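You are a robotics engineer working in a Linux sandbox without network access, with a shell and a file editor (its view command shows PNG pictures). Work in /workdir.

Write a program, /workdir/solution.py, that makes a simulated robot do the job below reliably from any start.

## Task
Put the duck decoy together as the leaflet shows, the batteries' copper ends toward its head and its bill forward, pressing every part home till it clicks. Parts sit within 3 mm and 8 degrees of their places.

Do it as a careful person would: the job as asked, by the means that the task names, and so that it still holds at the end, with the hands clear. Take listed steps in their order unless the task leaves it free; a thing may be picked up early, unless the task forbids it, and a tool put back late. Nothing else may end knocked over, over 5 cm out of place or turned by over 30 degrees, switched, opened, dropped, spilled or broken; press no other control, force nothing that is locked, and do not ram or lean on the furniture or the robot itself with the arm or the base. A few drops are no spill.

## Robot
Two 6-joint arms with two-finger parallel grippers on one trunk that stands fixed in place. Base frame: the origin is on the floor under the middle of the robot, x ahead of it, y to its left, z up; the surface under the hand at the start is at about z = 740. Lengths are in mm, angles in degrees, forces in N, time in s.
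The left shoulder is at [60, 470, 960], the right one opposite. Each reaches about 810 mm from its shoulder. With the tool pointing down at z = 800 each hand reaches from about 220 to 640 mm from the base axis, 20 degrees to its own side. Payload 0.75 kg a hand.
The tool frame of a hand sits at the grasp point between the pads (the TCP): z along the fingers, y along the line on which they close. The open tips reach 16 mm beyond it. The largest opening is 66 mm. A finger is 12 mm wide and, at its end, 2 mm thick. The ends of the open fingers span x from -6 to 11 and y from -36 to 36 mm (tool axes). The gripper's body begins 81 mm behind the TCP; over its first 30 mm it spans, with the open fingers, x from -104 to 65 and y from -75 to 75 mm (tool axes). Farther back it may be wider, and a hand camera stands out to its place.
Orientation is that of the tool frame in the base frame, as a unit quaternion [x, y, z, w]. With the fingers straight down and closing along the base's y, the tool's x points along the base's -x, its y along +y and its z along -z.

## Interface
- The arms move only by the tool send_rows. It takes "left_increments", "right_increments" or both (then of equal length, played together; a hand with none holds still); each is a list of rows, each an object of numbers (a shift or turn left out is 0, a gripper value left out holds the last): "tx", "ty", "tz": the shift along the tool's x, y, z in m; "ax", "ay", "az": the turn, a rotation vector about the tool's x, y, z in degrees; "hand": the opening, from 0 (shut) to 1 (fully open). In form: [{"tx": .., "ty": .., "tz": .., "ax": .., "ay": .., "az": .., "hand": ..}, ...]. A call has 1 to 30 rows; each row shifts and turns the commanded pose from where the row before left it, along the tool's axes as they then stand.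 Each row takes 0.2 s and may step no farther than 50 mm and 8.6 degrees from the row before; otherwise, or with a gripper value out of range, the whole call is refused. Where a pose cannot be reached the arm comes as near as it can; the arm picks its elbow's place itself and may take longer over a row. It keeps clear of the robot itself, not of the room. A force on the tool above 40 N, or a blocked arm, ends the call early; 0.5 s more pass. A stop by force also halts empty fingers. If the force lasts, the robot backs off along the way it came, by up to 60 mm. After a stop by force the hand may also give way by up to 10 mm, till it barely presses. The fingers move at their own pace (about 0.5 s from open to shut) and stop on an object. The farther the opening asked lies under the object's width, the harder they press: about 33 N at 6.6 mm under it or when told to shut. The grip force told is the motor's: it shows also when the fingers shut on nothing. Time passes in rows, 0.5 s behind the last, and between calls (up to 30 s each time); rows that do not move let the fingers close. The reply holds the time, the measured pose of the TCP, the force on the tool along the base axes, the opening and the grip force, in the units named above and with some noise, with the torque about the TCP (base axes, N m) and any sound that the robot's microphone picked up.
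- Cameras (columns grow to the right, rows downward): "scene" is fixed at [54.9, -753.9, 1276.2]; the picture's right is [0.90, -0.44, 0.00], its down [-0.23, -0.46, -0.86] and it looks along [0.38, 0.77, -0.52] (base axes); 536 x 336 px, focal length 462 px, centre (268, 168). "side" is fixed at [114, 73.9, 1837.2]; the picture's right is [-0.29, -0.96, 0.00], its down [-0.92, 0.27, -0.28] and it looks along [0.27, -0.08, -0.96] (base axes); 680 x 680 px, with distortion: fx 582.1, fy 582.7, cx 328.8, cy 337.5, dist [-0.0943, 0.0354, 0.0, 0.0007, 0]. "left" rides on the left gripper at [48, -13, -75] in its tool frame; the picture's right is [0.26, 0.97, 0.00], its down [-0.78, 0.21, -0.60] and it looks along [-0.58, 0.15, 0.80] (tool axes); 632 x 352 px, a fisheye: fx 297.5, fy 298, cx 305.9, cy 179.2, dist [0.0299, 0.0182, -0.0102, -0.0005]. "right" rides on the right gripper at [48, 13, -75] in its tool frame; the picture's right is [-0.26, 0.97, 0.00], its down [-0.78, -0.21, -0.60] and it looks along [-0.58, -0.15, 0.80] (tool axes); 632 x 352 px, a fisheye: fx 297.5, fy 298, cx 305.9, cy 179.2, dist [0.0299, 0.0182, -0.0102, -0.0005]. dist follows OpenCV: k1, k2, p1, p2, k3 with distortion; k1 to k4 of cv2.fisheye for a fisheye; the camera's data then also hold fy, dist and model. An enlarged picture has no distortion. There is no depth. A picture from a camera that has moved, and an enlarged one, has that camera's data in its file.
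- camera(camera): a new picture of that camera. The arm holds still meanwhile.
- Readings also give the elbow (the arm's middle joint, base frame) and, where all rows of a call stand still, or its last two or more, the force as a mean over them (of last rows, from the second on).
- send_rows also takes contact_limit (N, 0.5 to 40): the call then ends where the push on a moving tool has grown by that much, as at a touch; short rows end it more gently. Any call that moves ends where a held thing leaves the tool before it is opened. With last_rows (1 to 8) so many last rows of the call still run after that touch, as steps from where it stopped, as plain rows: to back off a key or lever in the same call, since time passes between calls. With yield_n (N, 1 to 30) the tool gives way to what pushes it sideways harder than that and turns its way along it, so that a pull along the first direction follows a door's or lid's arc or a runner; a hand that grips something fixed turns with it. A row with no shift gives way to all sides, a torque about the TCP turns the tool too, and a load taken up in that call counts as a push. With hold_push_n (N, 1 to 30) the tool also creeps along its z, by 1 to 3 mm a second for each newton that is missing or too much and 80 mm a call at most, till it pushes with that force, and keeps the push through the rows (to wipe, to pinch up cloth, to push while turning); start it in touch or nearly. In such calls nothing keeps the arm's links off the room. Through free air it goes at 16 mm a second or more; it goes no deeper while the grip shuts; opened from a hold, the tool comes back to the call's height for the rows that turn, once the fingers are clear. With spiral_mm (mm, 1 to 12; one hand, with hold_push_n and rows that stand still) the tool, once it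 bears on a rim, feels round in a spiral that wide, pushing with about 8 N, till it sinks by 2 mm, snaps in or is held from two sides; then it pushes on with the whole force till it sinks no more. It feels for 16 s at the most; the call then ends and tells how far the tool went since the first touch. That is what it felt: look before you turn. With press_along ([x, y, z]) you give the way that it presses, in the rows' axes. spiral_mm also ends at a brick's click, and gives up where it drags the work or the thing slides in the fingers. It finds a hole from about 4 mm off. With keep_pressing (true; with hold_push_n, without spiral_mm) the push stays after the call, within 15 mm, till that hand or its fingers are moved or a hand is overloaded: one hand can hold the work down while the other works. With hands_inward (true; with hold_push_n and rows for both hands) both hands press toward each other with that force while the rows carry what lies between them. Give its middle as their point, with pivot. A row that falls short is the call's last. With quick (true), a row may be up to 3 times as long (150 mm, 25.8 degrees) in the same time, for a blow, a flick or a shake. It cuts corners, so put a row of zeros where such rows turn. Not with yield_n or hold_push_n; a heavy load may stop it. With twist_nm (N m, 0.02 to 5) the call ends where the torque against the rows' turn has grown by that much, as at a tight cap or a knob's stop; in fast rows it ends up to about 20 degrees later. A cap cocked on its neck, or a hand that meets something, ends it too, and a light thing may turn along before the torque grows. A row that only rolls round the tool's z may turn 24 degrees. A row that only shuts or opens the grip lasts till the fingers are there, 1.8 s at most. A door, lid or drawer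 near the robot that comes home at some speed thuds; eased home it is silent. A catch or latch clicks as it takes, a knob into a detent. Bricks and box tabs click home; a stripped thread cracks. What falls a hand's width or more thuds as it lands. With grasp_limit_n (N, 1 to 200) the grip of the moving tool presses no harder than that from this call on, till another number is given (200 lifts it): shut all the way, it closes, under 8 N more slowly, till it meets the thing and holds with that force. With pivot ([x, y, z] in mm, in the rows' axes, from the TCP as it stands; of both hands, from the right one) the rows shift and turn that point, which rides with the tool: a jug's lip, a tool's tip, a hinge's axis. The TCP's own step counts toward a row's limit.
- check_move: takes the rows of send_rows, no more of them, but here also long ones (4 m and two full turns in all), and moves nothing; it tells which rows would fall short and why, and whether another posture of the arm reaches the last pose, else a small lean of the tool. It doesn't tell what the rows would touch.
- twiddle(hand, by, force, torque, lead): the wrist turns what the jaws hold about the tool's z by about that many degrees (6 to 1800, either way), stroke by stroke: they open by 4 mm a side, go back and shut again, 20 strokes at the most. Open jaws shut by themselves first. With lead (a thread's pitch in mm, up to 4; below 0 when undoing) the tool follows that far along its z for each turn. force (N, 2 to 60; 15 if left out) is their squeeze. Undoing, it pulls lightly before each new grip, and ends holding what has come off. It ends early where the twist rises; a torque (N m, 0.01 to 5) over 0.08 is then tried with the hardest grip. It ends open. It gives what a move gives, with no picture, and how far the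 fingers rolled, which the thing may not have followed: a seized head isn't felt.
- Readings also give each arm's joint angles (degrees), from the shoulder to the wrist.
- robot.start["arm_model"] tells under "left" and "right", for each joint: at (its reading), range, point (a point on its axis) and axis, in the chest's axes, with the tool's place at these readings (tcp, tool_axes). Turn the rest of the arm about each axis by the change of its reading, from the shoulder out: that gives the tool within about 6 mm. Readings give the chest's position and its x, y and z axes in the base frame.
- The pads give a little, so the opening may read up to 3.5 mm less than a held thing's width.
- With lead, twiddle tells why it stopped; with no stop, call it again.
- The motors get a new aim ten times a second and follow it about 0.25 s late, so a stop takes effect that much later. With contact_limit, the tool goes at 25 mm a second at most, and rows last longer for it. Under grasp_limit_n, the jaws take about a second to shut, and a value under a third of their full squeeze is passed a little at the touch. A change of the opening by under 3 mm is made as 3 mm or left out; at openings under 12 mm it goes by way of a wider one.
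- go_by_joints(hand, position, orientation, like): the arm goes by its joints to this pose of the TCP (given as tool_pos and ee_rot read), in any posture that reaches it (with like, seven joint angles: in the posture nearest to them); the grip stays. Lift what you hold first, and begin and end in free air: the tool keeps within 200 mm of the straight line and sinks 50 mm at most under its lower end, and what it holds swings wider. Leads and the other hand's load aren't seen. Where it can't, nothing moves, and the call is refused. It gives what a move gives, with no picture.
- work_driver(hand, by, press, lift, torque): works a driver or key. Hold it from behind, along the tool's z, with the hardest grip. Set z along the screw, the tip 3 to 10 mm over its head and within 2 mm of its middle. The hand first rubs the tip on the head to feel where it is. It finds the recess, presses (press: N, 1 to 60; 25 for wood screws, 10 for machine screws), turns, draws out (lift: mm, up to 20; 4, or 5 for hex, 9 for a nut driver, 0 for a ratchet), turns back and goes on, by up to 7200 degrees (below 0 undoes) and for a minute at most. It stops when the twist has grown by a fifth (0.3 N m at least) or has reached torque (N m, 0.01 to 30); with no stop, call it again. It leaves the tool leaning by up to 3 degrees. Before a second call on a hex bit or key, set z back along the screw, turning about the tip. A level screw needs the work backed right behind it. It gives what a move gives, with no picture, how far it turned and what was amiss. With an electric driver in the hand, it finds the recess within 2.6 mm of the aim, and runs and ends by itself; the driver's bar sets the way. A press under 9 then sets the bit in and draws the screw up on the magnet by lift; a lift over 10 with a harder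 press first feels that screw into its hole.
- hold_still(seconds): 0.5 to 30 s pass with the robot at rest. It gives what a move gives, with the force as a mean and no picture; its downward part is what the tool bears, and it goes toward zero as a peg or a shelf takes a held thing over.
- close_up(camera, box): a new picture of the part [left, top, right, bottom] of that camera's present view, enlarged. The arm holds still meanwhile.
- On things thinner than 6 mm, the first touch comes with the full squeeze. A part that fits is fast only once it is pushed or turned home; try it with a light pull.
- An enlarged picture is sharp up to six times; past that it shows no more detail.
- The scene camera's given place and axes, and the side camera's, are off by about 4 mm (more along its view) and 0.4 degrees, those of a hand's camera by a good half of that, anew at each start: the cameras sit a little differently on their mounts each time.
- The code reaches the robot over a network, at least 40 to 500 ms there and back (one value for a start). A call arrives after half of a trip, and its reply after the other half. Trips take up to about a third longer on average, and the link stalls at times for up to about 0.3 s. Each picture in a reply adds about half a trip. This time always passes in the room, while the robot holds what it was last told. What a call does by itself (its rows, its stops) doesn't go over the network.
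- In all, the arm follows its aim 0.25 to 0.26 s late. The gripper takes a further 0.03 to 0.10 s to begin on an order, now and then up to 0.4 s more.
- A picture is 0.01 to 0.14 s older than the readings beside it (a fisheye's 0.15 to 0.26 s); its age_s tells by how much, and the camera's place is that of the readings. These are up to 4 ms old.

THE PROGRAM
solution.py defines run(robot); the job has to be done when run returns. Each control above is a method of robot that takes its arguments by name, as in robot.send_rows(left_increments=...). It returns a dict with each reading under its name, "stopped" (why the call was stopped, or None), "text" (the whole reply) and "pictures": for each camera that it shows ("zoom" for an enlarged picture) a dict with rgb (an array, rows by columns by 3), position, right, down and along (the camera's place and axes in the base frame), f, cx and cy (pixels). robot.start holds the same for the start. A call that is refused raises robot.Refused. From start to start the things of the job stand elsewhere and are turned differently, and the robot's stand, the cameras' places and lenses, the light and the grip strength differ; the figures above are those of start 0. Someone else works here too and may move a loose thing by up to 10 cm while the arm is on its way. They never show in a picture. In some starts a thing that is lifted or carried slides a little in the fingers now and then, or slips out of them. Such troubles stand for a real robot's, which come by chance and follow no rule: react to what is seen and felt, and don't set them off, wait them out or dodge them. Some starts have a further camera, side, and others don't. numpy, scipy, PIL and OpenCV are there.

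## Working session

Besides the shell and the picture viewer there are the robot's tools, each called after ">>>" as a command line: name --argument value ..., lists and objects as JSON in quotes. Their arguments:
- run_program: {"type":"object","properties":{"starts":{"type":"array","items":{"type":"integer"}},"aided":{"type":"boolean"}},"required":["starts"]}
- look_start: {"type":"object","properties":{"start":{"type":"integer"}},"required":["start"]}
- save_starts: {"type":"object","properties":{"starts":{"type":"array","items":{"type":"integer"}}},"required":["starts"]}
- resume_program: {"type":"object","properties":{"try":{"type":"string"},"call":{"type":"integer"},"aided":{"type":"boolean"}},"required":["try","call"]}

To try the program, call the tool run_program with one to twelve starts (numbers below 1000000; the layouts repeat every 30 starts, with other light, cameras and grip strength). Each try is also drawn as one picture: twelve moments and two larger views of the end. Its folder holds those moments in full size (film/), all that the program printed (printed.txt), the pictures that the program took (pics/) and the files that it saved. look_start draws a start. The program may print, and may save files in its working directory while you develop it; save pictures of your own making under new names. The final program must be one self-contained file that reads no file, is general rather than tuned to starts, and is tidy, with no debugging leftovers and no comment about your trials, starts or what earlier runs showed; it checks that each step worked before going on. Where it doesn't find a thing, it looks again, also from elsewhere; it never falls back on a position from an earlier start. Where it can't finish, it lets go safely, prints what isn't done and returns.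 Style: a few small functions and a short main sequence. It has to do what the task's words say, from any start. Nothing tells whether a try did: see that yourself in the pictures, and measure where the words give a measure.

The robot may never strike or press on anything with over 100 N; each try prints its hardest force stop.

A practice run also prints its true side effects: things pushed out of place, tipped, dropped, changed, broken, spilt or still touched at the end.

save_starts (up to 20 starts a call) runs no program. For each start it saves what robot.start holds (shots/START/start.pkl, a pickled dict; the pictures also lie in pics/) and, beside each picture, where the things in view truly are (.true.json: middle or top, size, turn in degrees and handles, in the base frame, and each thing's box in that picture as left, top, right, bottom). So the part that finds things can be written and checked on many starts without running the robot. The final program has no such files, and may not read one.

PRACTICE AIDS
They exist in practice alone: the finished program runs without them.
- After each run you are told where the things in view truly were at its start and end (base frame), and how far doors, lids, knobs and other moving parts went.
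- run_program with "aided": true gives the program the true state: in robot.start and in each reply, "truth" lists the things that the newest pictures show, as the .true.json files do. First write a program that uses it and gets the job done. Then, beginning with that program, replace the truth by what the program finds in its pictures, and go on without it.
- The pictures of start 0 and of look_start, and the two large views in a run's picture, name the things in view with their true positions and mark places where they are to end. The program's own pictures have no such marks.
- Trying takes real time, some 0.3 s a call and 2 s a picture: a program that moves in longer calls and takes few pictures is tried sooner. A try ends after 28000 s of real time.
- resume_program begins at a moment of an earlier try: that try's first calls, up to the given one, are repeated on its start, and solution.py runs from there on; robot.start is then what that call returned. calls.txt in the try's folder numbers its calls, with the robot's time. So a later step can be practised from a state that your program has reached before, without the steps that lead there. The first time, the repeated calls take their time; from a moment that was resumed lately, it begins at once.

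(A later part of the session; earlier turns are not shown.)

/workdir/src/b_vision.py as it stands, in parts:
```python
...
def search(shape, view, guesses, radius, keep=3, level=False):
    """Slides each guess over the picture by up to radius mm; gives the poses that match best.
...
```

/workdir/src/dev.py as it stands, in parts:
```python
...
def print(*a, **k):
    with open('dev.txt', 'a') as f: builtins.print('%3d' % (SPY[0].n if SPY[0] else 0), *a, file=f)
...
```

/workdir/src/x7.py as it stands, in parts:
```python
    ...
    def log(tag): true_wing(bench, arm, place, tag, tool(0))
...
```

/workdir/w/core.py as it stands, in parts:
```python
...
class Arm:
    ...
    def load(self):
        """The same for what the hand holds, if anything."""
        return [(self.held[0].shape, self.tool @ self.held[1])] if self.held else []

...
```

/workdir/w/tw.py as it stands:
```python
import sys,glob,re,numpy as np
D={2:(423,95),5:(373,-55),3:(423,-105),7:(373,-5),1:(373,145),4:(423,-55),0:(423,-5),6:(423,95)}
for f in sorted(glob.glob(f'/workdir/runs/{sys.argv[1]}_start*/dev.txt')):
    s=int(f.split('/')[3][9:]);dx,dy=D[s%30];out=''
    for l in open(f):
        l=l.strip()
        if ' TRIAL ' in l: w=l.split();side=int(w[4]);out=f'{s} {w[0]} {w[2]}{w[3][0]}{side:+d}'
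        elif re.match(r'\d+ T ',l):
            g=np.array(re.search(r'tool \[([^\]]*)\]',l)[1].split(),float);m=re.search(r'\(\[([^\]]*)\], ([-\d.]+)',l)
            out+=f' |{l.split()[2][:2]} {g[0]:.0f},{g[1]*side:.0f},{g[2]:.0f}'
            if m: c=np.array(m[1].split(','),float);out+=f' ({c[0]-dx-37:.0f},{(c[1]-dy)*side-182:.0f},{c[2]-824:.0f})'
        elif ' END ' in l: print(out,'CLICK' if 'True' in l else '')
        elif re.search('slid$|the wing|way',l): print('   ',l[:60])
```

```bash
cd /workdir/src; cat a_geometry.py dev.py x5.py x7.py build.sh; cd ..; python3 w/tw.py 035 | head -80
```

```text
"""Assembles the duck decoy: batteries, receiver, hatch, head and wings, in the leaflet's order.

Lengths are in mm and angles in degrees. A pose is a 4 x 4 matrix, in the base frame unless it says otherwise.
"""
import re
from collections import namedtuple
from contextlib import suppress
from functools import lru_cache
from itertools import product
from operator import attrgetter

import cv2
import numpy as np
from scipy.linalg import eigvalsh
from scipy.ndimage import gaussian_filter, gaussian_filter1d
from scipy.optimize import least_squares
from scipy.sparse.csgraph import csgraph_from_dense, dijkstra
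from scipy.spatial import ConvexHull
from scipy.spatial.transform import Rotation


class Trouble(Exception):
    """A step did not work, and may be tried again."""


class GiveUp(Exception):
    """The job cannot go on."""


# ---------------------------------------------------------------- poses

UP = np.array([0, 0, 1.])


def pose(R=np.eye(3), p=(0, 0, 0)):
    T = np.eye(4)
    T[:3, :3], T[:3, 3] = R, p
    return T


def shift(x=0., y=0., z=0.):
    return pose(p=(x, y, z))


def turn(x=0., y=0., z=0.):
    return pose(cv2.Rodrigues(np.radians([x, y, z], dtype=float))[0])


def inv(T):
    return pose(T[:3, :3].T, -T[:3, :3].T @ T[:3, 3])


def carry(T, points):
    return np.asarray(points, float) @ T[:3, :3].T + T[:3, 3]


def unit(v):
    return v / np.maximum(np.linalg.norm(v, axis=-1, keepdims=True), 1e-9)


def nudge(T, d):
    """T shifted by d[:3] and turned about its own origin by d[3:], both along the outer axes."""
    return pose(turn(*d[3:])[:3, :3] @ T[:3, :3], T[:3, 3] + d[:3])


def gap(A, B):
    """The nudge that takes B to A."""
    return np.r_[A[:3, 3] - B[:3, 3], np.degrees(Rotation.from_matrix(A[:3, :3] @ B[:3, :3].T).as_rotvec())]


def apart(A, B):
    """Distance and angle between two poses."""
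    return np.linalg.norm(gap(A, B).reshape(2, 3), axis=1)


# ---------------------------------------------------------------- shapes

def box(x, y, z):
    return np.array(list(product(x, y, z)), float)


def rect(x, y, z):
    return box(x, y, [z])[[0, 2, 3, 1]]


def ring(axis, centre, a, b=None, n=28):
    """A circle or ellipse round the axis 0, 1 or 2."""
    t = np.linspace(0, 2 * np.pi, n, endpoint=False)
    return np.roll(np.c_[a * np.cos(t), (b or a) * np.sin(t), 0 * t], axis + 1, axis=1) + centre


def rod(axis, centre, ends, radius):
    return np.vstack([ring(axis, centre + np.eye(3)[axis] * end, radius) for end in ends])


class Solid:
    """A convex body. With a tint, its outline is looked for in pictures."""

    def __init__(self, points, tint=None):
        hull = ConvexHull(points)
        self.points, self.faces, self.tint = hull.points[hull.vertices], hull.points[hull.simplices], tint
        self.planes = np.unique(hull.equations.round(4), axis=0)
        self.low, self.high = hull.min_bound, hull.max_bound

    def hides(self, eye, points, slack):
        a = self.planes[:, :3] @ eye + self.planes[:, 3] + slack
        b = (points - eye) @ self.planes[:, :3].T
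        t = -a / np.where(np.abs(b) < 1e-9, 1e-9, b)
        return np.where(b < 0, t, 0).max(1) < np.minimum(np.where(b >= 0, t, 1).min(1), 1)

    def distance(self, points, limit):
        near = points[np.all((points > self.low - limit) & (points < self.high + limit), axis=1)]
        return (near @ self.planes[:, :3].T + self.planes[:, 3]).max(1).min(initial=limit)


class Shape:
    """Convex solids and, for the cameras, closed lines (points, tint) on them."""

    def __init__(self, solids, lines=()):
        self.solids, self.lines = solids, list(lines)
        self.points = np.vstack([s.points for s in solids])
        self.middle = (self.points.min(0) + self.points.max(0)) / 2
        self.radius = np.linalg.norm(self.points - self.middle, axis=1).max()

    @lru_cache(None)
    def skin(self, spacing=9.):
        """Points all over the surface."""
        found = []
        for face in np.vstack([s.faces for s in self.solids]):
            n = int(np.linalg.norm(face - np.roll(face, 1, 0), axis=1).max() / spacing * 1.5) + 1
            found.append(np.array([(i, j, n - i - j) for i in range(n + 1) for j in range(n + 1 - i)]) @ face / n)
        found = np.vstack(found)
        found = found[np.argsort(-np.linalg.norm(found - self.middle, axis=1))]
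        return found[np.unique(np.floor(found / spacing), axis=0, return_index=True)[1]]

    def distance(self, T, points, limit):
        """How near the points come to the shape at pose T, up to limit; below 0 is inside."""
        points = carry(inv(T), points)
        points = points[np.linalg.norm(points - self.middle, axis=1) < self.radius + limit]
        return min(s.distance(points, limit) for s in self.solids) if len(points) else limit

    def hides(self, T, eye, points, slack=.3):
        eye, points = carry(inv(T), eye), carry(inv(T), points)
        return np.any([s.hides(eye, points, slack) for s in self.solids], axis=0)

    def edges(self, view, T, spacing=5.):
        """Visible edge points (shape's frame), with their outward normals in the picture and their tints."""
        lines, found = list(self.lines), []
        for s in self.solids:
            if s.tint:
                outline = cv2.convexHull(np.float32(view.pixels(carry(T, s.points))), returnPoints=False)
                lines.append((s.points[outline[:, 0]], s.tint))
        for P, tint in lines:
            P = np.vstack([P, P[:1]])
            u = view.pixels(carry(T, P))
            step = np.diff(u, axis=0)
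            sense = np.sign(np.sum(u[:-1, 0] * step[:, 1] - u[:-1, 1] * step[:, 0]))
            run = np.r_[0, np.cumsum(np.minimum(np.linalg.norm(step, axis=1), 900))]
            at = np.arange(spacing / 2, run[-1], spacing)
            k = np.searchsorted(run, at) - 1
            X = P[k] + (P[k + 1] - P[k]) * ((at - run[k]) / (run[k + 1] - run[k]))[:, None]
            found.append(np.c_[X, unit(step[k])[:, ::-1] * [sense, -sense], np.tile(tint, (len(k), 1))])
        found = np.vstack(found)
        found = found[view.shows(carry(T, found[:, :3]))]
        found = found[~self.hides(T, view.eye, carry(T, found[:, :3]))]
        return found[:, :3], found[:, 3:5], found[:, 5:]


# ---------------------------------------------------------------- development only
import pickle, time
np.set_printoptions(precision=1, suppress=True, linewidth=220)
import builtins, sys, traceback
SPY = [None]
def print(*a, **k):
    with open('dev.txt', 'a') as f: builtins.print('%3d' % (SPY[0].n if SPY[0] else 0), *a, file=f)
class Spy:
    def __init__(s, robot):
        s.robot, s.start, s.Refused, s.log, s.n, s.t0, s.last = robot, robot.start, robot.Refused, [], 0, time.time(), robot.start
        s.truth = robot.start.get('truth'); SPY[0] = s
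    def __getattr__(s, name):
        def call(**k):
            r = getattr(s.robot, name)(**k); s.n += 1
            d = {a: b for a, b in r.items() if a not in ('pictures',)}
            d['call'], d['args'], d['n'] = name, k, s.n
            s.log.append(d)
            if 'time_s' in r: s.last = r
            if r.get('heard') or r.get('stopped'): print('      **', r.get('heard'), str(r.get('stopped'))[:70], [v for k, v in r.items() if 'since the first' in k])
            if r.get('truth'): s.truth = r['truth']
            return r
        return call
    def save(s):
        pickle.dump(s.log, open('log.pkl', 'wb')); print('calls', s.n, 'real %.0f s' % (time.time() - s.t0), 'robot', s.last['time_s'])
VIEWS = []
_look = Arm.look
def look(self, point, radius, covers=()):
    v = _look(self, point, radius, covers); v.n = self.robot.n; v.width = self.width; v.tag = TAG[0]; v.fits = {}
    VIEWS.append(dict(n=v.n, arm=v.arm.name, read=v.read, mount=v.arm.mount, f=v.f, centre=v.centre, width=v.width, tag=v.tag, fits=v.fits)); return v
Arm.look = look
TAG = ['']
_fit = fit
def fit(shape, views, *a, **k):
    m = _fit(shape, views, *a, **k)
    for v in views:
        if m.count and hasattr(v, 'n'):
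            best = v.__dict__.setdefault('fits', {}); name = next(n for n in ('DUCK','HEAD','HATCH','WING','BATTERY','RECEIVER','LEAFLET','CASE') if globals()[n] is shape)
            if name not in best or m.score > best[name][1]: best[name] = (v.inward @ m.pose, m.score)
    return m
def dump_views(bench, name='views.pkl'):
    pickle.dump(dict(duck=bench.duck, error={a.name: a.error for a in bench.arms},
        views=VIEWS), open(name, 'wb'))
def save_state(b, name):
    pickle.dump(dict(duck=b.duck, leaflet=b.leaflet, arms=[dict(error=a.error, aim=a.aim, trim=a.trim, held=a.held and (b.parts.index(a.held[0]), a.held[1])) for a in b.arms], n=b.robot.n,
        parts=[dict(place=p.place and tuple(p.place), home=p.home, firm=p.firm) for p in b.parts]), open(name + '.pkl', 'wb'))
    print('STATE', name, 'call', b.robot.n, 'time', b.robot.last['time_s'], 'real %.0f' % (time.time() - b.robot.t0))
def load_state(b, name):
    D = pickle.load(open(name, 'rb')); b.duck, b.leaflet = D['duck'], D.get('leaflet'); b.robot.n += D['n']
    for p, d in zip(b.parts, D['parts']):
        if 'place' in d: p.__dict__.update(d); p.place = p.place and Place(*p.place)
    for a, d in zip(b.arms, D['arms']):
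        a.__dict__.update(d); a.held = a.held and (b.parts[a.held[0]], a.held[1])
def start(robot):
    return Bench(Spy(robot), all_parts())
def show(b):
    for p in b.parts: print(' ', p.name, p.place and gap(p.place.pose, b.duck))
def said(r):
    t = r['text']; return ' | '.join(l for l in t.split('\n') if not l.startswith(('left', 'right', 'chest', 'time_s', 'truth')))[:400]
def tell(robot, name):
    return [(t['centre'], t['yaw'], t['tilt']) for t in robot.truth or [] if name in t['name']]
BENCH = []
_run = run
def run(robot):
    try: _run(Spy(robot))
    except Exception: print(traceback.format_exc()); builtins.print('CRASH')
    finally:
        b = BENCH[0]; b.robot.save(); dump_views(b); builtins.print([p.name for p in b.parts if not p.home])
def true_wing(bench, arm, place, tag, tool0):
    r = bench.robot.close_up(camera=arm.name, box=[100, 0, 500, 352])
    W = [t for t in r.get('truth') or [] if 'wing' in t['name'] and t['centre'][2] > 780]
    t = min(W, key=lambda t: np.linalg.norm(np.array(t['centre']) - carry(place.pose, WING.middle))) if W else None
    print('T', tag, 'tool', gap(arm.tool, tool0), 'F', arm.force, t and (t['centre'], t['yaw'], t['foot_top_z']))

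def trial(bench, part, arm, grasp, place, how):
    def tool(height):
        return shift(*place.out * height) @ place.pose @ inv(arm.held[1])
    def depth(): return gap(arm.tool, tool(0))[:3] @ place.out
    def log(tag): true_wing(bench, arm, place, tag, tool(0))
    bench.travel(bench.use(arm), arm.joints(tool(place.clear)))
    take_aim(bench, arm, place)
    if arm.spare(tool(0)) < 0 or bench.room(arm.points(arm.joints(tool(0)), arm.width)) < -1.5:
        raise Trouble("slid")
    print('TRIAL', how, arm.name, part.side, tool(0)[:3, 2], tool(0)[:3, 0])
    arm.settle(tool(place.mouth + 4), place.out, 1.); log('above')
    part.place = place
    STRATEGY[how](arm, place, tool, depth, log)
    print('END', how, '%.1f' % depth(), arm.clicked)
    lift(arm)

def A(arm, place, tool, depth, log):
    arm.straight(tool(11), 5); log('in')
    if depth() > 13.5:
        arm.feel(-place.out, 8); log('feel')
    for k in range(2):
        if depth() > 3:
            arm.straight(tool(max(depth() - 5, 0)), 5); log('on')

def B(arm, place, tool, depth, log):
    arm.feel(-place.out, 8); log('feel')
    for k in range(2):
        if depth() > 3:
            arm.straight(tool(depth()), 5); log('centre')
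            arm.feel(-place.out, 8); log('feel')
STRATEGY = dict(A=A, B=B)

def run(robot):
    b = start(robot)
    try:
        get_bearings(b)
        for k in (3, 4):
            p = all_parts()[k]; p.place = seat_of(b, p); b.parts.append(p)
        part = b.parts[5 + int(b.duck[0, 3] + b.duck[1, 3] + 5) // 50 % 2]
        n = 0
        for _ in range(16):
            attempt(b, recover, b, part)
            steps = any(a.held for a in b.arms) and (plan(b, part) or plan(b, part, 1))
            if steps and len(steps) == 1:
                attempt(b, trial, b, part, *steps[0][1:], list(STRATEGY)[n % len(STRATEGY)]); n += 1
                if n == 8 or any(a.clicked for a in b.arms): break
            else: attempt(b, advance, b, part)
    except Exception: print(traceback.format_exc()); builtins.print('CRASH')
    finally: b.robot.save(); dump_views(b)
#!/bin/bash
cd /workdir/src
cat [a-j]_*.py > ../w/core.py
cat ../w/core.py dev.py $@ > ../solution.py
python3 -c "import sys;sys.path.insert(0,'/workdir');import solution"
1 126 Al+1 |ab -0,21,-1 (-2,23,-3) |in 1,15,1 (-1,17,-1) |fe 2,0,2 (-2,3,-4) 
1 144 Bl+1 |ab 0,21,-1 (-1,20,1) |fe -0,11,2 (-3,9,22) |ce 0,11,1 (-2,9,20) |fe -0,6,-0 (-2,5,9) |ce 0,6,-1 (0,5,7) |fe 0,-0,-1 (0,0,0) CLICK
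1 170 Al+1 |ab -0,20,0 (-3,20,0) |in 1,15,1 (-2,16,0) |fe 2,1,1 (0,2,-2) 
1 191 Bl+1 |ab 0,21,-0 (1,21,-4) |fe 1,1,1 (1,2,-5) 
1 205 Al+1 |ab -1,21,0 (-2,21,2) |in 1,14,-1 (-1,13,1) |fe 1,1,-2 (0,0,0) CLICK
1 223 Bl+1 |ab 0,21,-0 (-1,19,2) |fe 2,2,0 (0,1,0) 
1 239 Al+1 |ab 0,22,1 (-3,21,0) |in 0,16,-0 (-4,15,-1) |fe 1,2,-0 (-1,2,0) 
1 257 Bl+1 |ab -0,21,-1 (0,21,1) |fe 1,0,-1 (0,0,0) CLICK
2 105 Al+1 |ab -0,20,-0 (1,20,3) |in 3,18,-1 (4,18,4) |fe -1,2,-4 (-1,2,2) 
2 122 Bl+1 |ab -0,21,-0 (0,18,2) |fe 7,-11,16 (7,-14,17) 
2 141 Al+1 |ab 1,21,0 (2,21,4) |in 2,18,-0 (2,18,4) |fe -2,3,-3 (-5,3,4) 
2 161 Bl+1 |ab -1,22,0 (-1,22,1) |fe -1,0,-3 (-2,2,1) 
2 175 Al+1 |ab 1,20,0 (-1,24,-2) |in 0,12,1 (-1,16,-2) |on 1,12,1 (0,16,-1) |on 1,12,1 (0,16,-1) 
2 194 Bl+1 |ab -0,20,0 (-2,24,-3) |fe 1,-2,2 (0,1,0) 
2 208 Al+1 |ab 1,20,-0 (1,22,0) |in -0,12,-1 (-2,13,0) |on -0,8,-0 (-1,9,0) |on -1,5,-1 (-1,6,0) 
2 229 Bl+1 |ab -0,21,-0 (-2,25,-3) |fe 0,-4,2 (0,0,0) CLICK
3 109 Al+1 |ab 0,22,-0 (1,23,0) |in 0,14,-1 (1,15,0) |fe 0,-2,-2 (0,0,0) CLICK
3 134 Bl+1 |ab 0,21,-0 (1,21,-7) |fe 3,-1,7 (2,1,0) 
3 152 Al+1 |ab 0,21,-1 (0,20,2) |in 0,15,-3 (1,15,1) |fe -0,1,-3 (0,1,0) 
3 171 Bl+1 |ab -0,24,-0 (-1,26,-2) |fe 1,8,-0 (1,9,-22) |ce 0,9,-0 (1,9,-22) |fe 0,-3,4 (0,0,0) CLICK
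3 195 Al+1 |ab 1,22,0 (-3,22,4) |in 1,13,-0 (-3,13,3) |on 0,9,-1 (-3,10,3) |on 1,6,-1 (-3,7,3) 
3 219 Bl+1 |ab -0,22,0 (-2,25,0) |fe 1,-4,0 (0,0,0) CLICK
3 236 Al+1 |ab -1,21,0 (-1,24,-3) |in 2,15,-2 (1,18,-7) |fe -7,3,-9 (-10,3,-41) 
    256 slid
4 164 Ar-1 |ab -0,21,0 (1,22,2) |in 2,17,0 (3,18,3) |fe -1,0,-2 (0,1,1) 
4 183 Br-1 |ab -0,22,-0 (-2,22,-2) |fe -2,2,-1 (-4,3,-6) 
4 204 Ar-1 |ab -0,22,-1 (-3,23,-3) |in 1,13,-0 (-2,14,-2) |on 2,10,-0 (-2,10,-2) |on 2,6,-0 (-1,7,-2) 
4 225 Br-1 |ab -0,21,0 (0,20,2) |fe 0,0,-2 (0,0,0) CLICK
4 239 Ar-1 |ab -0,21,0 (0,22,-1) |in -0,14,0 (0,16,0) |fe -0,-1,1 (-1,1,-3) 
4 257 Br-1 |ab -0,20,-0 (0,21,0) |fe -1,7,-1 (-1,8,-13) |ce -1,7,-1 (-1,8,-13) |fe -1,-2,1 (0,0,0) CLICK
4 278 Ar-1 |ab 0,21,-1 (2,21,1) |in -0,15,-2 (1,16,1) |fe -0,1,-2 (0,1,2) 
4 298 Br-1 |ab 0,22,-1 (1,22,0) |fe -1,8,-4 (-1,8,-14) |ce -2,8,-3 (0,8,-14) |fe -2,-1,-2 (0,0,0) CLICK
5 114 Al+1 |ab 0,21,1 (-2,23,1) |in 0,13,-0 (-2,16,0) |on 1,12,-0 (0,15,-4) |on 2,12,-1 (0,15,-6) 
5 139 Bl+1 |ab -0,22,-0 (-1,25,0) |fe 4,-21,23 (4,-21,-4) 
5 161 Al+1 |ab 0,21,1 (1,22,4) |in 2,17,-1 (3,18,4) |fe -2,-1,-2 (-2,2,1) 
5 222 Bl+1 |ab 1,22,-0 (4,22,0) |fe -2,0,-2 (0,1,0) 
5 242 Al+1 |ab -0,22,-0 (3,22,0) |in 2,17,-1 (5,18,-1) |fe -1,8,-1 (14,9,-9) |on -1,8,-1 (14,9,-9) |on -1,8,-1 (13,9,-9) 
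5 262 Bl+1 |ab -1,21,0 (0,20,0) |fe -0,-1,-1 (0,0,0) CLICK
    279 slid
5 330 Bl+1 |ab 0,20,-0 (0,21,0) |fe -2,-0,-1 (0,1,0) 
7 169 Ar-1 |ab 0,21,0 (-2,20,0) |in 1,13,-1 (-1,12,0) |on 1,10,-1 (-1,9,0) |on 1,7,-1 (-1,6,0) 
7 191 Br-1 |ab 0,21,1 (-4,21,4) |fe 4,-0,-2 (0,0,0) CLICK
7 205 Ar-1 |ab -0,21,-1 (2,22,-6) |in 2,14,-0 (7,15,-9) |fe 2,9,-0 (14,9,-14) |on 2,9,-0 (14,9,-14) |on 2,8,-0 (14,9,-14) 
7 225 Br-1 |ab 0,21,0 (-1,22,-4) |fe 1,-1,0 (0,0,-1) CLICK
    239 slid
7 287 Br-1 |ab 1,21,0 (-1,21,1) |fe -2,12,3 (-14,13,11) |ce -1,7,2 (-17,8,12) |fe -0,2,1 (-8,4,5) 
7 311 Ar-1 |ab 0,21,0 (1,22,-1) |in 1,11,-0 (2,12,-2) |on 1,7,-1 (2,9,-2) |on 1,3,-1 (2,4,-2) 
7 333 Br-1 |ab -0,20,-1 (8,21,-1) |fe 3,8,1 (17,8,-6) |ce 3,9,1 (17,8,-4) |fe 2,-0,1 (4,1,0) 
```

```bash
cd /workdir; export OMP_NUM_THREADS=1 OPENBLAS_NUM_THREADS=1; cat w/wing.py | head -40; python3 w/wing.py 029 031 033 034 | cut -c1-200
```

```text
import sys,glob,re
for t in sys.argv[1:]:
  for f in sorted(glob.glob(f'/workdir/runs/{t}_start*/dev.txt')):
    w=False;rec=None
    for l in open(f):
        l=re.sub(r' +',' ',l.replace('[ ','[')).strip()
        if re.match(r'\d+ wing \d+ held [LR]\d+\[[^\]]*\] \[',l): rec=[f.split('/')[3][:3]+'_'+f.split('/')[3][9:],l.split()[0],l.split()[4][0]];w=True;continue
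        if not w: continue
        if ' duck [' in l: rec.append('d'+'/'.join(l.split()[-2:]))
        if ' second ' in l: rec.append('S'+' '.join(re.search(r'\[([^\]]*)\]',l)[1].split()[:3])+'|'+'/'.join(l.split()[-2:]))
        if re.search(r' (in 11|felt|press 0.0) ',l): g=re.search(r'\[([^\]]*)\]',l)[1].split();rec.append(l.split()[1][:2]+'('+' '.join(g[:3])+')')
        if re.search('STATE|the wing|calls',l): print(*rec,'' if 'the wing' not in l else 'XX');w=False
029_10 400 L d0.83/6 d0.83/23 in(0.3 0.3 0.2) 
029_10 466 R d0.80/59 d1.00/15 S-0.5 0.5 -0.4|0.93/87 in(0.8 0.4 -0.2) 
029_12 379 L d0.86/59 d0.83/18 S2.1 1.2 -1.3|0.97/107 in(3.1 4.8 -1.3) fe(4.1 0.2 -1.8) 
029_12 445 R d1.00/29 d1.00/14 in(0.5 -1.9 -1.8) 
029_15 370 R d0.95/63 in(0.8 -0.1 0.1) 
029_15 429 R d0.81/58 d0.87/78 S0.3 -0. 2.|0.83/92 in(1.3 -1.2 1.4) 
029_2 467 L d0.78/60 d0.93/15 S3.1 -0.7 -0.|0.96/97 in(1.6 4.7 -0.8) fe(3.8 0.2 -0.5) 
029_2 535 R d0.83/60 d0.00/0 S-1.4 -1.1 0.1|0.89/91 in(0.2 -3.2 -1.) fe(0.8 -5.6 -1.1) 
029_28 471 L d0.75/36 in(1.1 1.5 -0.4) 
029_28 523 L d0.71/70 d0.96/76 S0.6 -0. -0.6|0.94/172 in(-0.2 -3.7 0.4) fe(1.4 0.5 0.2) 
029_5 318 L d0.66/58 d0.83/18 S-0.8 0.5 -1.3|0.89/122 in(1.7 5.9 -0.9) fe(-0.7 -0.2 -2.9) 
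029_5 381 R d0.80/55 d0.83/84 S-0.8 -1.8 -4.3|0.88/136 in(2.9 -8.1 -1.8) fe(-0.5 -2.2 -4.) 
029_8 371 L d0.80/64 d1.00/5 S1.3 -1. 1.2|0.96/25 in(0.6 0.3 -0.1) 
029_8 434 R d0.93/40 d0.80/76 S-0.1 -0.1 0.8|0.66/91 in(0.3 -1.2 -0.5) 
031_16 425 L d0.62/8 d0.78/23 in(-1.2 4.4 -0.) fe(-2. 0.4 -0.2) 
031_16 535 R d0.89/56 d0.88/26 S1. -0.7 1.2|0.95/62 in(2.6 -2.6 -1.4) fe(2.2 -8.8 -2.2) 
031_18 379 L d0.79/39 d0.84/19 in(-0.6 0.6 -0.) 
031_18 446 R d0.84/55 d0.80/25 S-0.7 -1.1 0.6|0.93/81 in(2. -4.3 -1.7) fe(1.8 -9.4 -1.8) 
031_19 332 L d1.00/1 d0.77/75 in(0.9 4.5 -0.6) fe(1.3 0.6 -0.1) 
031_19 394 R d0.79/43 d1.00/13 S-0.7 1.4 0.6|0.93/94 in(0.3 -1.6 -0.5) 
031_23 380 L d0.00/0 d0.91/78 in(1.2 1.5 -0.5) 
031_23 444 R d0.91/43 d0.44/39 S-0.1 -2.2 0.9|0.87/55 in(1.3 -2.2 -0.3) 
031_26 446 L d0.77/13 d0.74/77 in(0.3 -0.4 -0.4) 
031_26 508 L d0.84/81 d0.97/79 S0.2 -0.2 -0.2|0.81/170 in(-1.4 -6. 1.3) fe(1. -0.9 -0.4) 
031_27 358 L d0.77/13 d0.72/65 in(0.6 0.3 -0.6) 
031_27 424 R d0.86/49 d0.88/16 S-1.5 -1.8 0.8|0.93/82 in(-0.1 -0.5 -0.4) 
031_9 375 L d0.91/11 d0.94/67 in(-0.3 3.2 -0.4) fe(-1.6 -0.5 0.4) 
031_9 438 R d0.84/55 d0.00/0 S-2.2 -0.4 -0.4|0.92/25 in(0.1 -2.3 -1.7) XX
031_9 457 R d0.84/62 d0.00/2 S-0.9 -3.2 1.3|1.00/30 in(-0.3 -0.1 0.6) 
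033_25 427 L d0.93/43 d0.56/45 S0.4 -0. 1.2|0.69/214 in(1.3 3.7 0.3) fe(1. 6.9 0.5) pr(1.6 -3.6 3.1) 
033_25 494 R d0.95/41 d0.96/79 S0.1 0.1 -0.8|0.93/138 in(0.1 -6. -3.1) fe(2.2 1.2 0.7) pr(2.8 3. -0.1) 
033_42 416 L d0.81/57 d0.00/0 S1. 0.4 2.|0.75/367 in(0.4 4.5 0.3) fe(-0.7 5.5 -0.6) pr(-0.5 -0.4 0.8) 
033_42 485 R d0.82/38 d0.98/66 S1.4 -0.1 -1.3|0.76/79 in(1. -3.2 -1.) fe(2.5 1.8 -0.6) 
033_44 364 L d0.73/11 d0.86/7 S1. 0.4 0.2|0.75/342 in(-0. 7.8 -3.3) fe(-1.8 11.9 -3.6) pr(-0.1 -7.3 1.3) 
033_44 437 R d0.81/53 d0.78/32 S0.6 -1.9 1.6|0.73/324 in(1.7 -2.4 0.4) pr(2.4 -0.3 0.4) 
033_47 377 L d0.80/46 d0.65/75 S0.1 -0. 0.6|0.68/79 in(0.7 5.4 -1.1) fe(-1. 9.5 -4.8) XX
033_47 393 L d0.90/20 d0.69/75 S-0.4 0.2 -1.6|0.92/198 XX
033_47 435 L d0.83/64 d0.00/0 S-0.2 0. 0.4|0.81/364 in(0.9 4.2 -5.) fe(0.1 10.9 -5.2) XX
033_47 456 L d0.91/34 d0.00/0 S-0.9 0.3 1.5|0.74/392 XX
033_47 495 L d0.96/26 d0.75/75 S-0.1 -0.1 0.9|0.71/73 in(-0. -0.7 -0.7) pr(0.3 -0.7 -2.5) 
033_47 564 R d0.86/51 d0.82/79 S-0.1 0.1 0.9|0.69/119 in(0.7 -3.8 0.7) fe(0. 0.6 1.2) pr(-0.7 1.6 1.3) 
033_50 388 L d1.00/12 d0.77/22 S1.4 0.6 1.2|0.74/334 in(1.1 3.7 -0.2) fe(0.6 -0.1 0.1) pr(0.1 -1.3 0.) 
033_50 474 R XX
033_51 398 L d1.00/33 d0.74/34 S-0.1 -0.1 -0.5|0.58/420 in(-0.6 2.9 -1.1) fe(0.4 -2.4 -2.5) 
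033_51 458 L d0.64/76 d0.95/81 S-0.2 -0.2 -0.2|0.89/159 in(-0.4 -4.8 0.4) fe(0.4 -1.9 0.1) pr(-0.8 0.8 1.6) 
033_52 463 L d0.00/0 d0.00/0 S0.3 0. -0.4|0.88/352 in(1. 4.6 -1.1) fe(-0.6 7.2 -1.6) pr(-1.3 -3.2 0.2) 
033_52 533 R d0.92/52 d0.86/80 S0. -0.1 2.9|0.86/121 in(0.8 -4.3 0.2) fe(-1.2 -2.2 -0.1) pr(-0.8 3.1 0.9) 
033_55 400 L d0.94/33 d0.00/0 S-0.1 -0.1 -0.3|0.79/364 in(0.3 5.7 -0.9) fe(-1.9 -0.4 -0.) pr(-2.6 -1.5 0.3) 
033_55 465 R d0.79/47 d0.96/74 S-3.3 3.4 1.4|0.82/119 in(-0.6 -1.2 -0.2) pr(5.1 0.4 -0.9) XX
033_55 523 R d0.87/31 d0.89/72 S-0.7 -0.1 -2.4|0.83/139 in(-0.1 -3.4 -1.5) fe(-0.1 1.4 -2.2) 
034_60 354 L d0.95/19 d0.81/43 d0.83/65 S2.7 -0.3 0.5|0.71/197 in(2.7 3.9 0.2) fe(4. -0.1 -0.) pr(3.5 -1.3 0.2) 
034_60 429 R d0.79/73 d0.76/51 S1.7 -0.1 -1.3|0.84/124 in(1.9 -2. -0.) pr(3.1 0.3 -0.5) 
034_61 379 L d0.87/75 d0.81/57 S-0.1 0.1 -0.2|0.73/195 in(-1.1 3.1 -1.2) fe(-1.8 -0.6 -0.8) pr(-2.2 -1.8 -1.) 
034_61 441 L d0.94/82 d0.76/62 S-0. -0.8 -0.|0.76/216 in(-3.9 -8.1 0.1) fe(0.5 -2.2 0.1) pr(-0.3 0. 1.1) 
034_62 380 L d0.83/78 d0.81/47 S0. -0.1 0.5|0.71/121 in(1.4 0.6 0.) pr(1.6 -0.1 0.6) 
034_62 444 R d0.85/79 d0.85/53 S0.2 0.2 3.6|0.70/154 in(1.3 -5.4 -2.7) fe(-0. -7.9 -2.3) pr(0.4 12.5 4.7) XX
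034_62 530 R d0.61/31 d0.57/51 d0.54/52 d0.88/66 S-1. -12.6 29.|0.74/35 in(-3. 1.4 -2.7) XX
034_62 558 R d0.69/42 d0.82/61 S-0.6 -3.9 -0.8|0.48/60 in(-1.8 0. -0.8) XX
034_62 581 R d0.61/46 d0.88/40 S8.3 8.3 -6.3|0.39/51 in(-1. -0.5 -0.5) XX
034_62 602 R d0.56/48 d0.90/39 d0.89/55 S-2. -1.3 0.1|0.40/216 in(-0.7 -0.1 -1.) XX
034_62 625 R d0.67/46 d0.81/57 S2.1 -4.3 2.2|0.53/128 in(-0.6 0. -1.3) XX
034_62 644 R d0.78/40 d0.72/50 S5.6 -3. 5.8|0.63/54 XX
034_62 652 R d0.83/48 d0.85/61 S-0.7 5.6 -1.3|0.52/134 XX
034_62 660 R d0.88/50 d0.88/66 S0.5 1.5 -1.8|0.69/70 in(0.3 0.1 -0.1) pr(3.8 13.2 11.4) XX
034_62 676 R d0.78/50 d0.79/47 S-6.3 -7.2 1.1|0.45/97 in(-0.2 -0.9 -0.3) pr(3.1 14.1 13.5) XX
034_62 692 R d0.82/50 d1.00/10 d0.63/71 S-0.5 -1.9 -0.7|0.60/52 in(0.2 0.4 -0.2) pr(2.7 11.8 11.) XX
034_62 711 R d0.84/49 d0.62/61 S3.6 -0.1 2.1|0.49/131 XX
034_62 719 R d0.84/49 d0.98/52 S3.1 -1.2 1.5|0.44/111 XX
034_62 727 R d0.83/47 d0.84/55 S8.9 -5.5 3.6|0.62/56 XX
034_62 735 R d0.80/51 d0.77/62 S0.3 -0.3 0.2|0.66/50 XX
034_62 743 R d0.84/49 d0.81/54 S0.5 -1.1 -0.8|0.60/48 XX
034_63 410 L d0.75/32 d0.84/58 S-0.5 -0.2 -0.4|0.88/364 in(0.2 3.5 -2.9) fe(0.8 8.3 -4.8) pr(-2.1 -13.2 2.7) 
034_63 480 R d0.83/81 d0.91/55 S-1.8 -0.1 -0.8|0.73/165 in(2.6 -6.6 -1.) fe(-2.2 -0. -2.) pr(-2.4 1.4 -2.3) 
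034_64 402 L d0.00/0 d0.88/8 d0.83/65 d0.84/63 S-3. -0.4 -2.1|0.68/247 in(-1.7 4.4 -0.8) fe(-2.3 0.6 -2.3) pr(-3.1 -0.3 -2.) 
034_64 483 R d0.95/76 d0.57/42 d0.77/64 S0.5 0. -2.5|0.83/136 in(0.8 -1.7 -1.2) pr(1.6 1.4 -2.) 
034_65 425 L d0.67/73 d1.00/27 d0.89/64 S0.2 -0.1 0.6|0.81/188 in(1. 2.4 -0.1) pr(1.3 -12.5 -1.4) XX
034_65 450 L d0.62/76 d0.89/45 S-2.7 2.2 4.6|0.27/203 in(-0.5 1.7 -0.1) pr(-0.5 -7.6 -1.) XX
034_65 469 L d0.62/74 d0.87/47 S0.1 -0.5 -1.2|0.30/128 in(-0.8 0. -0.5) pr(0.7 -10.4 -1.) XX
034_65 486 L d0.64/75 d0.80/59 S-3.5 6.8 2.9|0.30/181 in(-0.6 1. -0.9) pr(0.5 -8.6 -0.4) XX
034_65 504 L d0.68/74 d0.80/61 S-0.6 5.1 1.8|0.35/156 in(-0.5 0.4 0.2) pr(0.8 -10.8 -0.7) XX
034_65 522 L d0.66/73 d0.83/41 S-4. 2.2 0.|0.34/214 in(0.6 -0.3 -0.3) pr(-1. -6.5 2.2) XX
034_65 537 L d0.64/72 d1.00/16 d0.84/70 S2.6 3.5 3.6|0.32/176 in(-0.7 -0.2 -0.4) pr(-0.9 -6.9 3.3) XX
034_65 555 L d0.73/70 d0.95/39 S-1.2 4.2 3.8|0.26/124 in(0.4 -0.7 -0.5) pr(0.3 -8.2 1.7) XX
034_65 570 L d0.62/72 d0.52/31 d0.80/64 S-4.7 8.1 3.7|0.26/143 in(-0.7 -0.9 -0.1) pr(-0.5 -7.5 3.2) XX
034_65 588 L d0.61/71 d0.86/50 S1.4 -0.2 -0.|0.21/146 in(-0.5 -0.6 -0.1) pr(-1. -7.1 4.1) XX
034_65 603 L d0.69/72 d1.00/36 S2.7 4.7 7.4|0.27/131 in(-0.6 -0. 0.2) pr(2.1 -7.8 6.7) XX
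034_65 618 L d0.60/68 d0.74/31 S-2.5 8.4 5.9|0.30/181 in(0.4 -0.4 0.9) pr(-0.2 -8.8 3.1) XX
034_65 634 L d0.66/67 d0.80/50 S0.5 4.6 -0.4|0.30/200 in(0.1 -1.2 -1.5) pr(-0.2 -6.8 3.2) XX
034_65 651 L d0.74/65 d0.73/11 d0.88/65 S0.6 -4.8 0.4|0.26/266 in(-0.1 -0.4 0.1) pr(-0.6 -8.5 4.7) XX
034_65 669 L d0.70/66 d0.75/55 S1.2 -0.2 -1.2|0.27/149 in(-0.5 -1.3 0.4) pr(-0.8 -8.6 4.1) XX
034_65 685 L d0.68/65 d0.58/50 d0.79/67 S-1.1 1.1 0.8|0.30/185 in(0.3 -1.5 0.3) pr(-0.8 -8.4 4.4) XX
034_65 703 L d0.72/64 d0.93/44 S0.8 3.4 2.5|0.30/213 in(-0.9 -0.3 0.1) pr(1.3 -7.5 4.7) XX
034_65 718 L d0.72/68 d0.93/42 S-0.1 -0.1 0.1|0.67/27 XX
034_67 318 L d0.87/71 d0.78/36 S-1.9 0.9 -3.5|0.77/136 in(-0.7 4. -2.4) fe(-1.3 0. -1.6) pr(-1.9 -1. -1.7) 
034_67 383 R d0.86/21 d0.86/51 d0.89/61 S-3.7 -2. 0.1|0.92/124 in(-0.4 -4.8 -2.) fe(-1.2 -8.7 -2.6) pr(-3. 5.7 -0.9) 
```

```bash
cd /workdir; cat > w/wp.py <<'E'
import sys,glob,re
for t in sys.argv[1:]:
  for f in sorted(glob.glob(f'/workdir/runs/{t}_start*/dev.txt')):
    w=False;rec=None;n=0
    for l in open(f):
        l=re.sub(r' +',' ',l.replace('[ ','[')).strip()
        if re.match(r'\d+ wing \d+ held [LR]\d+\[[^\]]*\] \[',l): rec=[f.split('/')[3][:3]+'_'+f.split('/')[3][9:],l.split()[0],l.split()[4][0]];w=True;n+=1;continue
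        if not w: continue
        m=re.search(r'press (\S+) \[([^\]]*)\] F \[([^\]]*)\] (\S+) (\S+)',l)
        if m and m[1]!='0.0': rec.append('%s:%s/%s%s'%(m[1],m[2].split()[1],m[3].split()[1],'*' if m[5]=='True' else ''))
        if re.search('STATE|the wing|calls',l):
            if n<4: print(*rec,'' if 'the wing' not in l else 'XX')
            w=False
E
python3 w/wp.py 029 031 033 034; grep -h "grip_force" runs/034_start6*/calls.txt | head -3; python3 - <<'E'
import pickle,glob
for f in sorted(glob.glob('/workdir/runs/03[134]_start*/log.pkl')):
    L=pickle.load(open(f,'rb'))
    print(f.split('/')[3], [round(max(d.get(s+'_grip_force',0) for d in L)) for s in ('left','right')], end='; ')
E
```

```text
029_10 400 L 8:1.3/10.4 14:1.1/15. 20:0./20.4* 6.666666666666667:0.2/11.2* 
029_10 466 R 8:0.1/-14. 14:0.4/-20.8 20:0.8/-20.9* 6.666666666666667:1.4/-9.* 
029_12 379 L 
029_12 445 R 8:-0.1/-7.1 14:0.4/-18.4 20:1.2/-26.1* 6.666666666666667:1./-14.3* 
029_15 370 R 8:-0.4/8.9 14:-1./16.4 20:-1.2/24.1 26:-3./25.5* 8.666666666666666:-2.8/11.9* 
029_15 429 R 8:0.3/-6.5 14:0.7/-12.2 20:1.8/-15.7* 6.666666666666667:1.4/-7.9* 
029_2 467 L 8:-0.2/8.5 14:-0.6/10.7 20:-1.3/20.2* 6.666666666666667:-1.2/9.8* 
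029_2 535 R 8:-5.3/-15.7 14:-5.1/-22.2 20:0.9/-14.6 26:2.5/-30.9* 8.666666666666666:2.4/-16.5* 
029_28 471 L 8:1.4/9.5 14:1.3/12.9 20:1.1/18.2 26:0.3/22.* 8.666666666666666:0.4/9.4* 
029_28 523 L 8:0.8/-9.3 14:1./-17. 20:1.6/-23.5 26:3./-26.2* 8.666666666666666:2.9/-11.9* 
029_5 318 L 8:-0.3/10.5 14:-1.3/17.3* 4.666666666666667:-1.2/11.2* 
029_5 381 R 8:-2./-13. 14:-1./-16.4* 4.666666666666667:-1.1/-10.3* 
029_8 371 L 8:0.6/7.5 14:-0.3/18. 20:-1.2/25.3* 6.666666666666667:-1./11.5* 
029_8 434 R 8:0.1/-8. 14:0.4/-13.6 20:0.8/-21.7 26:1.7/-25.4* 8.666666666666666:1.4/-10.4* 
031_16 425 L 8:0.4/11.1 14:0.2/15.8 20:-1.1/19.4* 6.666666666666667:-0.9/10.1* 
031_16 535 R 8:-8.1/-9. 14:-8./-17.8 20:-7.7/-24.4 26:-6.3/-26.3 32:5.2/-26. 38:14.2/-34.5* 12.666666666666666:14.3/-25.2* 
031_18 379 L 8:-0.2/12.8 14:-1.4/21.3* 4.666666666666667:-1.3/12.* 
031_18 446 R 8:-9.2/-16.6 14:-8.9/-21.1 20:-8.1/-23.9 26:-5.6/-25.8 32:5.9/-21.2* 10.666666666666666:6./-20.7* 
031_19 332 L 8:-0.7/17.6* 2.6666666666666665:-0.7/14.3* 
031_19 394 R 8:0.5/-10.5 14:1.7/-13.9* 4.666666666666667:1.6/-8.6* 
031_23 380 L 8:0.6/6.9 14:0.4/14.4 20:-0.5/17.4* 6.666666666666667:-0.4/8.4* 
031_23 444 R 8:0.4/-11. 14:0.4/-17.4 20:0.6/-23.7 26:1.9/-33.8* 8.666666666666666:1.8/-17.3* 
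031_26 446 L 8:-0.6/11.4 14:-0.7/13.8 20:-1./19.9 26:-1.9/25.2* 8.666666666666666:-1.7/10.5* 
031_26 508 L 8:-0.4/-8.6 14:-0.3/-15.1 20:1.5/-20.8* 6.666666666666667:1.4/-11.1* 
031_27 358 L 8:-1.2/8.4 14:-1.2/15.6 20:-2.5/21.2* 6.666666666666667:-2.2/13.5* 
031_27 424 R 8:0.4/-15.9 14:1.2/-22.4* 4.666666666666667:1.1/-15.1* 
031_9 375 L 8:-0.9/9.6 14:-1.3/15.4 20:-2.2/19.4* 6.666666666666667:-2./10.3* 
031_9 438 R XX
031_9 457 R 8:-0.9/-12. 14:-0.6/-18.6 20:0.6/-25.4* 6.666666666666667:0.6/-17.2* 
033_25 427 L 8:6.9/10.4 14:6.7/15.3 20:-2.6/9.4 26:-3.9/24.4* 
033_25 494 R 8:2.8/-16.* 
033_42 416 L 8:5.8/7.7 14:5.7/11.7 20:5.5/16. 26:-0.8/19.1* 
033_42 485 R 
033_44 364 L 8:11.4/7.9 14:11.4/13.4 20:11.3/16.4 26:11.2/20.9 32:11./27.1 38:9.8/28.5 44:7.2/27.8 
033_44 437 R 8:-0.1/-16.1* 
033_47 377 L XX
033_47 393 L XX
033_47 435 L XX
033_50 388 L 8:0.1/12.1 14:-0.3/14.9 20:-1.4/20.9* 
033_51 398 L 
033_51 458 L 8:-0.2/-8. 14:-0.2/-16.5 20:1.3/-20.3* 
033_52 463 L 8:7./9.8 14:7./16.5 20:6.9/19.9 26:-2.2/13.8 32:-3.4/31.5* 
033_52 533 R 8:0.7/-7.2 14:0.9/-15.4 20:0.6/-19.5 26:0.8/-24.8 32:3.2/-25.2* 
033_55 400 L 8:-0.3/9.2 14:-0.5/14.6 20:-1.7/21.* 
033_55 465 R 8:-5.7/-17.2 14:-5.4/-15.4 20:-5.2/-22.9 26:-4.9/-28.8 32:-4.6/-31.2 38:-2.3/-32.6 44:1.4/-34.8 XX
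033_55 523 R 
034_60 354 L 8:0./8.1 14:-0.1/12.5 20:-1.2/18.6* 
034_60 429 R 8:-1.4/-11.9 14:-0.9/-19.4 20:0.4/-22.7* 
034_61 379 L 8:-0.7/10.8 14:-0.9/15.1 20:-2.1/19.4* 
034_61 441 L 8:-1.8/-9.8 14:-1.2/-15.9 20:0.3/-19.6* 
034_62 380 L 8:1./10.5 14:0.8/14.2 20:-0.2/23.2* 
034_62 444 R 8:-7.5/-5.9 14:-7.4/-18.7 20:-7.3/-19.5 26:-7.1/-24.8 32:-4./-26.1 38:1.9/-27.6 44:12.5/-28.9 XX
034_63 410 L 8:8.4/9.3 14:8.3/16.1 20:8.2/20.5 26:7.6/26.1 32:7.4/30.7 38:2.5/27.8 44:-13.3/25.1* 
034_63 480 R 8:0.4/-11.5 14:0.7/-16.9 20:1.7/-20.1* 
034_64 402 L 8:0.7/6.7 14:0.1/17.8 20:-0.6/20.4* 
034_64 483 R 8:0.4/-9.4 14:0.8/-15.2 20:0.9/-19.4 26:1.8/-23.3* 
034_65 425 L 8:7.7/13.9 14:7.6/18.3 20:7.5/23.7 26:6./25.1 32:2.6/27.2 38:-3.5/27.7 44:-13./33.5 XX
034_65 450 L 8:-5.9/1.9 14:-8.9/11.1 XX
034_65 469 L 8:-6.9/3.3 14:-11.2/7. XX
034_67 318 L 8:-0.1/8.1 14:-1.4/12.7* 
034_67 383 R 8:-8.2/-20.3 14:-7.6/-24.4 20:-7.3/-27.8 26:1.9/-14.9 32:6./-30.7* 
031_start16 [34, 34]; 031_start18 [34, 34]; 031_start19 [34, 34]; 031_start23 [29, 29]; 031_start25 [34, 33]; 031_start26 [34, 34]; 031_start27 [33, 33]; 031_start9 [34, 34]; 033_start25 [34, 34]; 033_start42 [29, 29]; 033_start44 [34, 34]; 033_start47 [34, 34]; 033_start50 [34, 34]; 033_start51 [34, 34]; 033_start52 [34, 34]; 033_start55 [34, 34]; 034_start60 [34, 34]; 034_start61 [34, 34]; 034_start62 [34, 34]; 034_start63 [34, 34]; 034_start64 [34, 34]; 034_start65 [34, 34]; 034_start66 [34, 33]; 034_start67 [34, 34]; 
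```

```bash
cd /workdir; cat > w/ho.py <<'E'
import sys,glob,re
for t in sys.argv[1:]:
  for f in sorted(glob.glob(f'/workdir/runs/{t}_start*/dev.txt')):
    w=False;rec=None
    for l in open(f):
        l=re.sub(r' +',' ',l.replace('[ ','[')).strip()
        m=re.match(r'(\d+) (\w+) \d+ held [LR]\d+\[[^\]]*\] [LR]\d+\[',l)
        if m:
            if w: print(*rec)
            rec=[f.split('/')[3][:3]+'_'+f.split('/')[3][9:],m[1],m[2]];w=True;continue
        if not w: continue
        m=re.search(r'in hand \[[^\]]*\] (\S+) (\d+) slid (?:\[[^\]]*\]|0) (\S+) (\d+)',l)
        if m: rec.append('h%s/%s'%(m[1],m[3]))
        m=re.search(r'wide (?:\[[^\]]*\]|0) (\S+) (\d+) (\w+)',l)
        if m: rec.append('w%s%s'%(m[1],m[3][0]))
        m=re.search(r'look \w+ \[([^\]]*)\] (\S+) (\d+)',l)
        if m:
            g=list(map(float,m[1].split())); rec.append('LOOK %s/%s (%.0f,%.0f)'%(m[2],m[3],sum(x*x for x in g[:3])**.5,sum(x*x for x in g[3:])**.5))
        if re.match(r'\d+ (the |\w+ \d+ held|STATE|calls)',l): print(*rec,'XX '+l[8:50] if ' the ' in l else '');w=False
E
python3 w/ho.py 029 031 033 034 | grep -v "LOOK 0\.[789]\|LOOK 1\." ; python3 w/ho.py 029 031 033 034 | wc -l;  python3 w/ho.py 029 031 033 034 | grep XX
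```

```text
029_10 336 head h0.84/0.83 w0.66F LOOK 0.63/232 (3,1) h0.77/0.75 w0.79F 
029_15 309 head h0.83/0.84 w0.65F LOOK 0.65/186 (2,2) h0.74/0.73 w0.77F 
029_2 174 battery h0.18/0.17 w0.41F w0.32F LOOK 0.19/195 (7,2) XX fingers missed the battery
029_2 394 head h0.85/0.85 w0.00F LOOK 0.00/0 (0,0) XX left arm cannot go straight on from here
029_9 218 receiver h0.96/1.00 w0.58F LOOK 0.58/198 (4,2) h0.57/0.67 w0.72T
029_9 276 receiver h0.76/1.00 w1.00F w0.53F LOOK 0.55/173 (4,2) h0.68/0.64 w0.68F 
029_9 452 receiver h0.46/0.58 w0.61T w0.66T LOOK 0.36/184 (8,3) XX fingers missed the receiver
029_9 465 receiver h0.36/0.59 w0.57F w0.67T LOOK 0.34/173 (5,3) XX right arm was stopped: stopped in row 2 (r
029_9 491 receiver h0.47/0.48 w0.73T XX receiver has slid in the fingers
031_23 320 head h0.85/0.86 w0.65F LOOK 0.62/228 (3,2) h0.76/0.77 w0.77F 
031_26 388 head h0.83/0.83 w0.62F LOOK 0.59/239 (3,1) h0.77/0.77 w0.81F 
031_27 299 head h0.83/0.83 w0.64F LOOK 0.60/233 (4,3) h0.70/0.70 w0.73F 
033_25 333 head XX right arm was stopped: stopped in row 19 (
033_25 360 head h0.79/0.79 w0.79F w0.68F LOOK 0.67/249 (2,2) h0.76/0.76 w0.77F 
033_50 324 head h0.85/0.85 w0.66F LOOK 0.63/235 (5,2) h0.75/0.76 w0.77F 
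033_51 114 battery XX right arm was stopped: stopped in row 4 (r
033_51 339 head h0.84/0.84 w0.64F LOOK 0.61/234 (6,2) h0.76/0.76 w0.79F 
033_55 332 head h0.84/0.84 w0.69F LOOK 0.67/239 (2,2) h0.77/0.79 w0.82F 
034_60 283 head h0.83/0.83 w0.70F LOOK 0.69/236 (2,1) h0.77/0.78 w0.80F 
034_61 312 head h0.86/0.87 w0.63F LOOK 0.58/232 (5,2) h0.68/0.67 w0.69F 
034_63 171 receiver XX left arm was stopped: stopped in row 3 (le
034_65 734 wing h0.40/0.56 w0.63F w0.48F LOOK 0.31/143 (1,3) XX fingers missed the wing
034_65 751 wing h0.45/0.56 w0.88F w0.52F LOOK 0.45/211 (3,4) XX fingers missed the wing
034_66 310 head h0.76/0.77 w0.89F w0.70T LOOK 0.48/297 (4,10) XX right arm was stopped: stopped in row 1 (l
212
029_12 404 wing h0.64/0.73 w0.87F w0.87T LOOK 0.87/218 (19,7) XX wing is not as it was seen before
029_2 174 battery h0.18/0.17 w0.41F w0.32F LOOK 0.19/195 (7,2) XX fingers missed the battery
029_2 394 head h0.85/0.85 w0.00F LOOK 0.00/0 (0,0) XX left arm cannot go straight on from here
029_9 234 receiver h0.65/0.68 w0.74T w0.83T LOOK 0.83/149 (13,10) XX receiver is not as it was seen before
029_9 254 receiver h0.67/0.68 w0.70F w0.87T LOOK 0.87/126 (17,9) XX receiver is not as it was seen before
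029_9 309 receiver h0.64/0.70 w0.71F w0.93T LOOK 0.93/160 (9,18) XX receiver is not as it was seen before
029_9 328 receiver h0.72/0.88 w0.84F w0.98T LOOK 0.98/129 (6,46) XX receiver is not as it was seen before
029_9 397 receiver h0.75/0.82 w0.78F w0.98T LOOK 0.98/121 (2,51) XX receiver is not as it was seen before
029_9 452 receiver h0.46/0.58 w0.61T w0.66T LOOK 0.36/184 (8,3) XX fingers missed the receiver
029_9 465 receiver h0.36/0.59 w0.57F w0.67T LOOK 0.34/173 (5,3) XX right arm was stopped: stopped in row 2 (r
029_9 482 receiver h0.54/0.69 w0.82F w0.85T LOOK 0.85/132 (12,27) XX receiver is not as it was seen before
029_9 491 receiver h0.47/0.48 w0.73T XX receiver has slid in the fingers
031_16 489 wing h0.91/0.91 LOOK 0.97/106 (6,2) XX wing is not as it was seen before
031_16 499 wing h0.90/0.91 LOOK 0.98/105 (3,4) XX wing is not as it was seen before
031_16 508 wing h0.90/0.91 LOOK 0.98/100 (2,4) XX wing is not as it was seen before
031_9 310 head h0.90/0.93 w0.83T LOOK 0.83/258 (20,21) XX head is not as it was seen before
033_25 333 head XX right arm was stopped: stopped in row 19 (
033_51 114 battery XX right arm was stopped: stopped in row 4 (r
034_63 171 receiver XX left arm was stopped: stopped in row 3 (le
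034_64 455 wing h0.96/0.96 LOOK 0.89/133 (12,3) XX wing is not as it was seen before
034_65 726 wing h0.69/0.66 w0.76F w0.78T LOOK 0.78/216 (52,17) XX wing is not as it was seen before
034_65 734 wing h0.40/0.56 w0.63F w0.48F LOOK 0.31/143 (1,3) XX fingers missed the wing
034_65 751 wing h0.45/0.56 w0.88F w0.52F LOOK 0.45/211 (3,4) XX fingers missed the wing
034_65 768 wing h0.34/0.57 w0.64T w0.79T LOOK 0.79/164 (16,19) XX wing is not as it was seen before
034_65 778 wing h0.54/0.70 w0.99T LOOK 0.92/190 (4,2) h0.97/0.97 XX wing does not go home
034_66 310 head h0.76/0.77 w0.89F w0.70T LOOK 0.48/297 (4,10) XX right arm was stopped: stopped in row 1 (l
```

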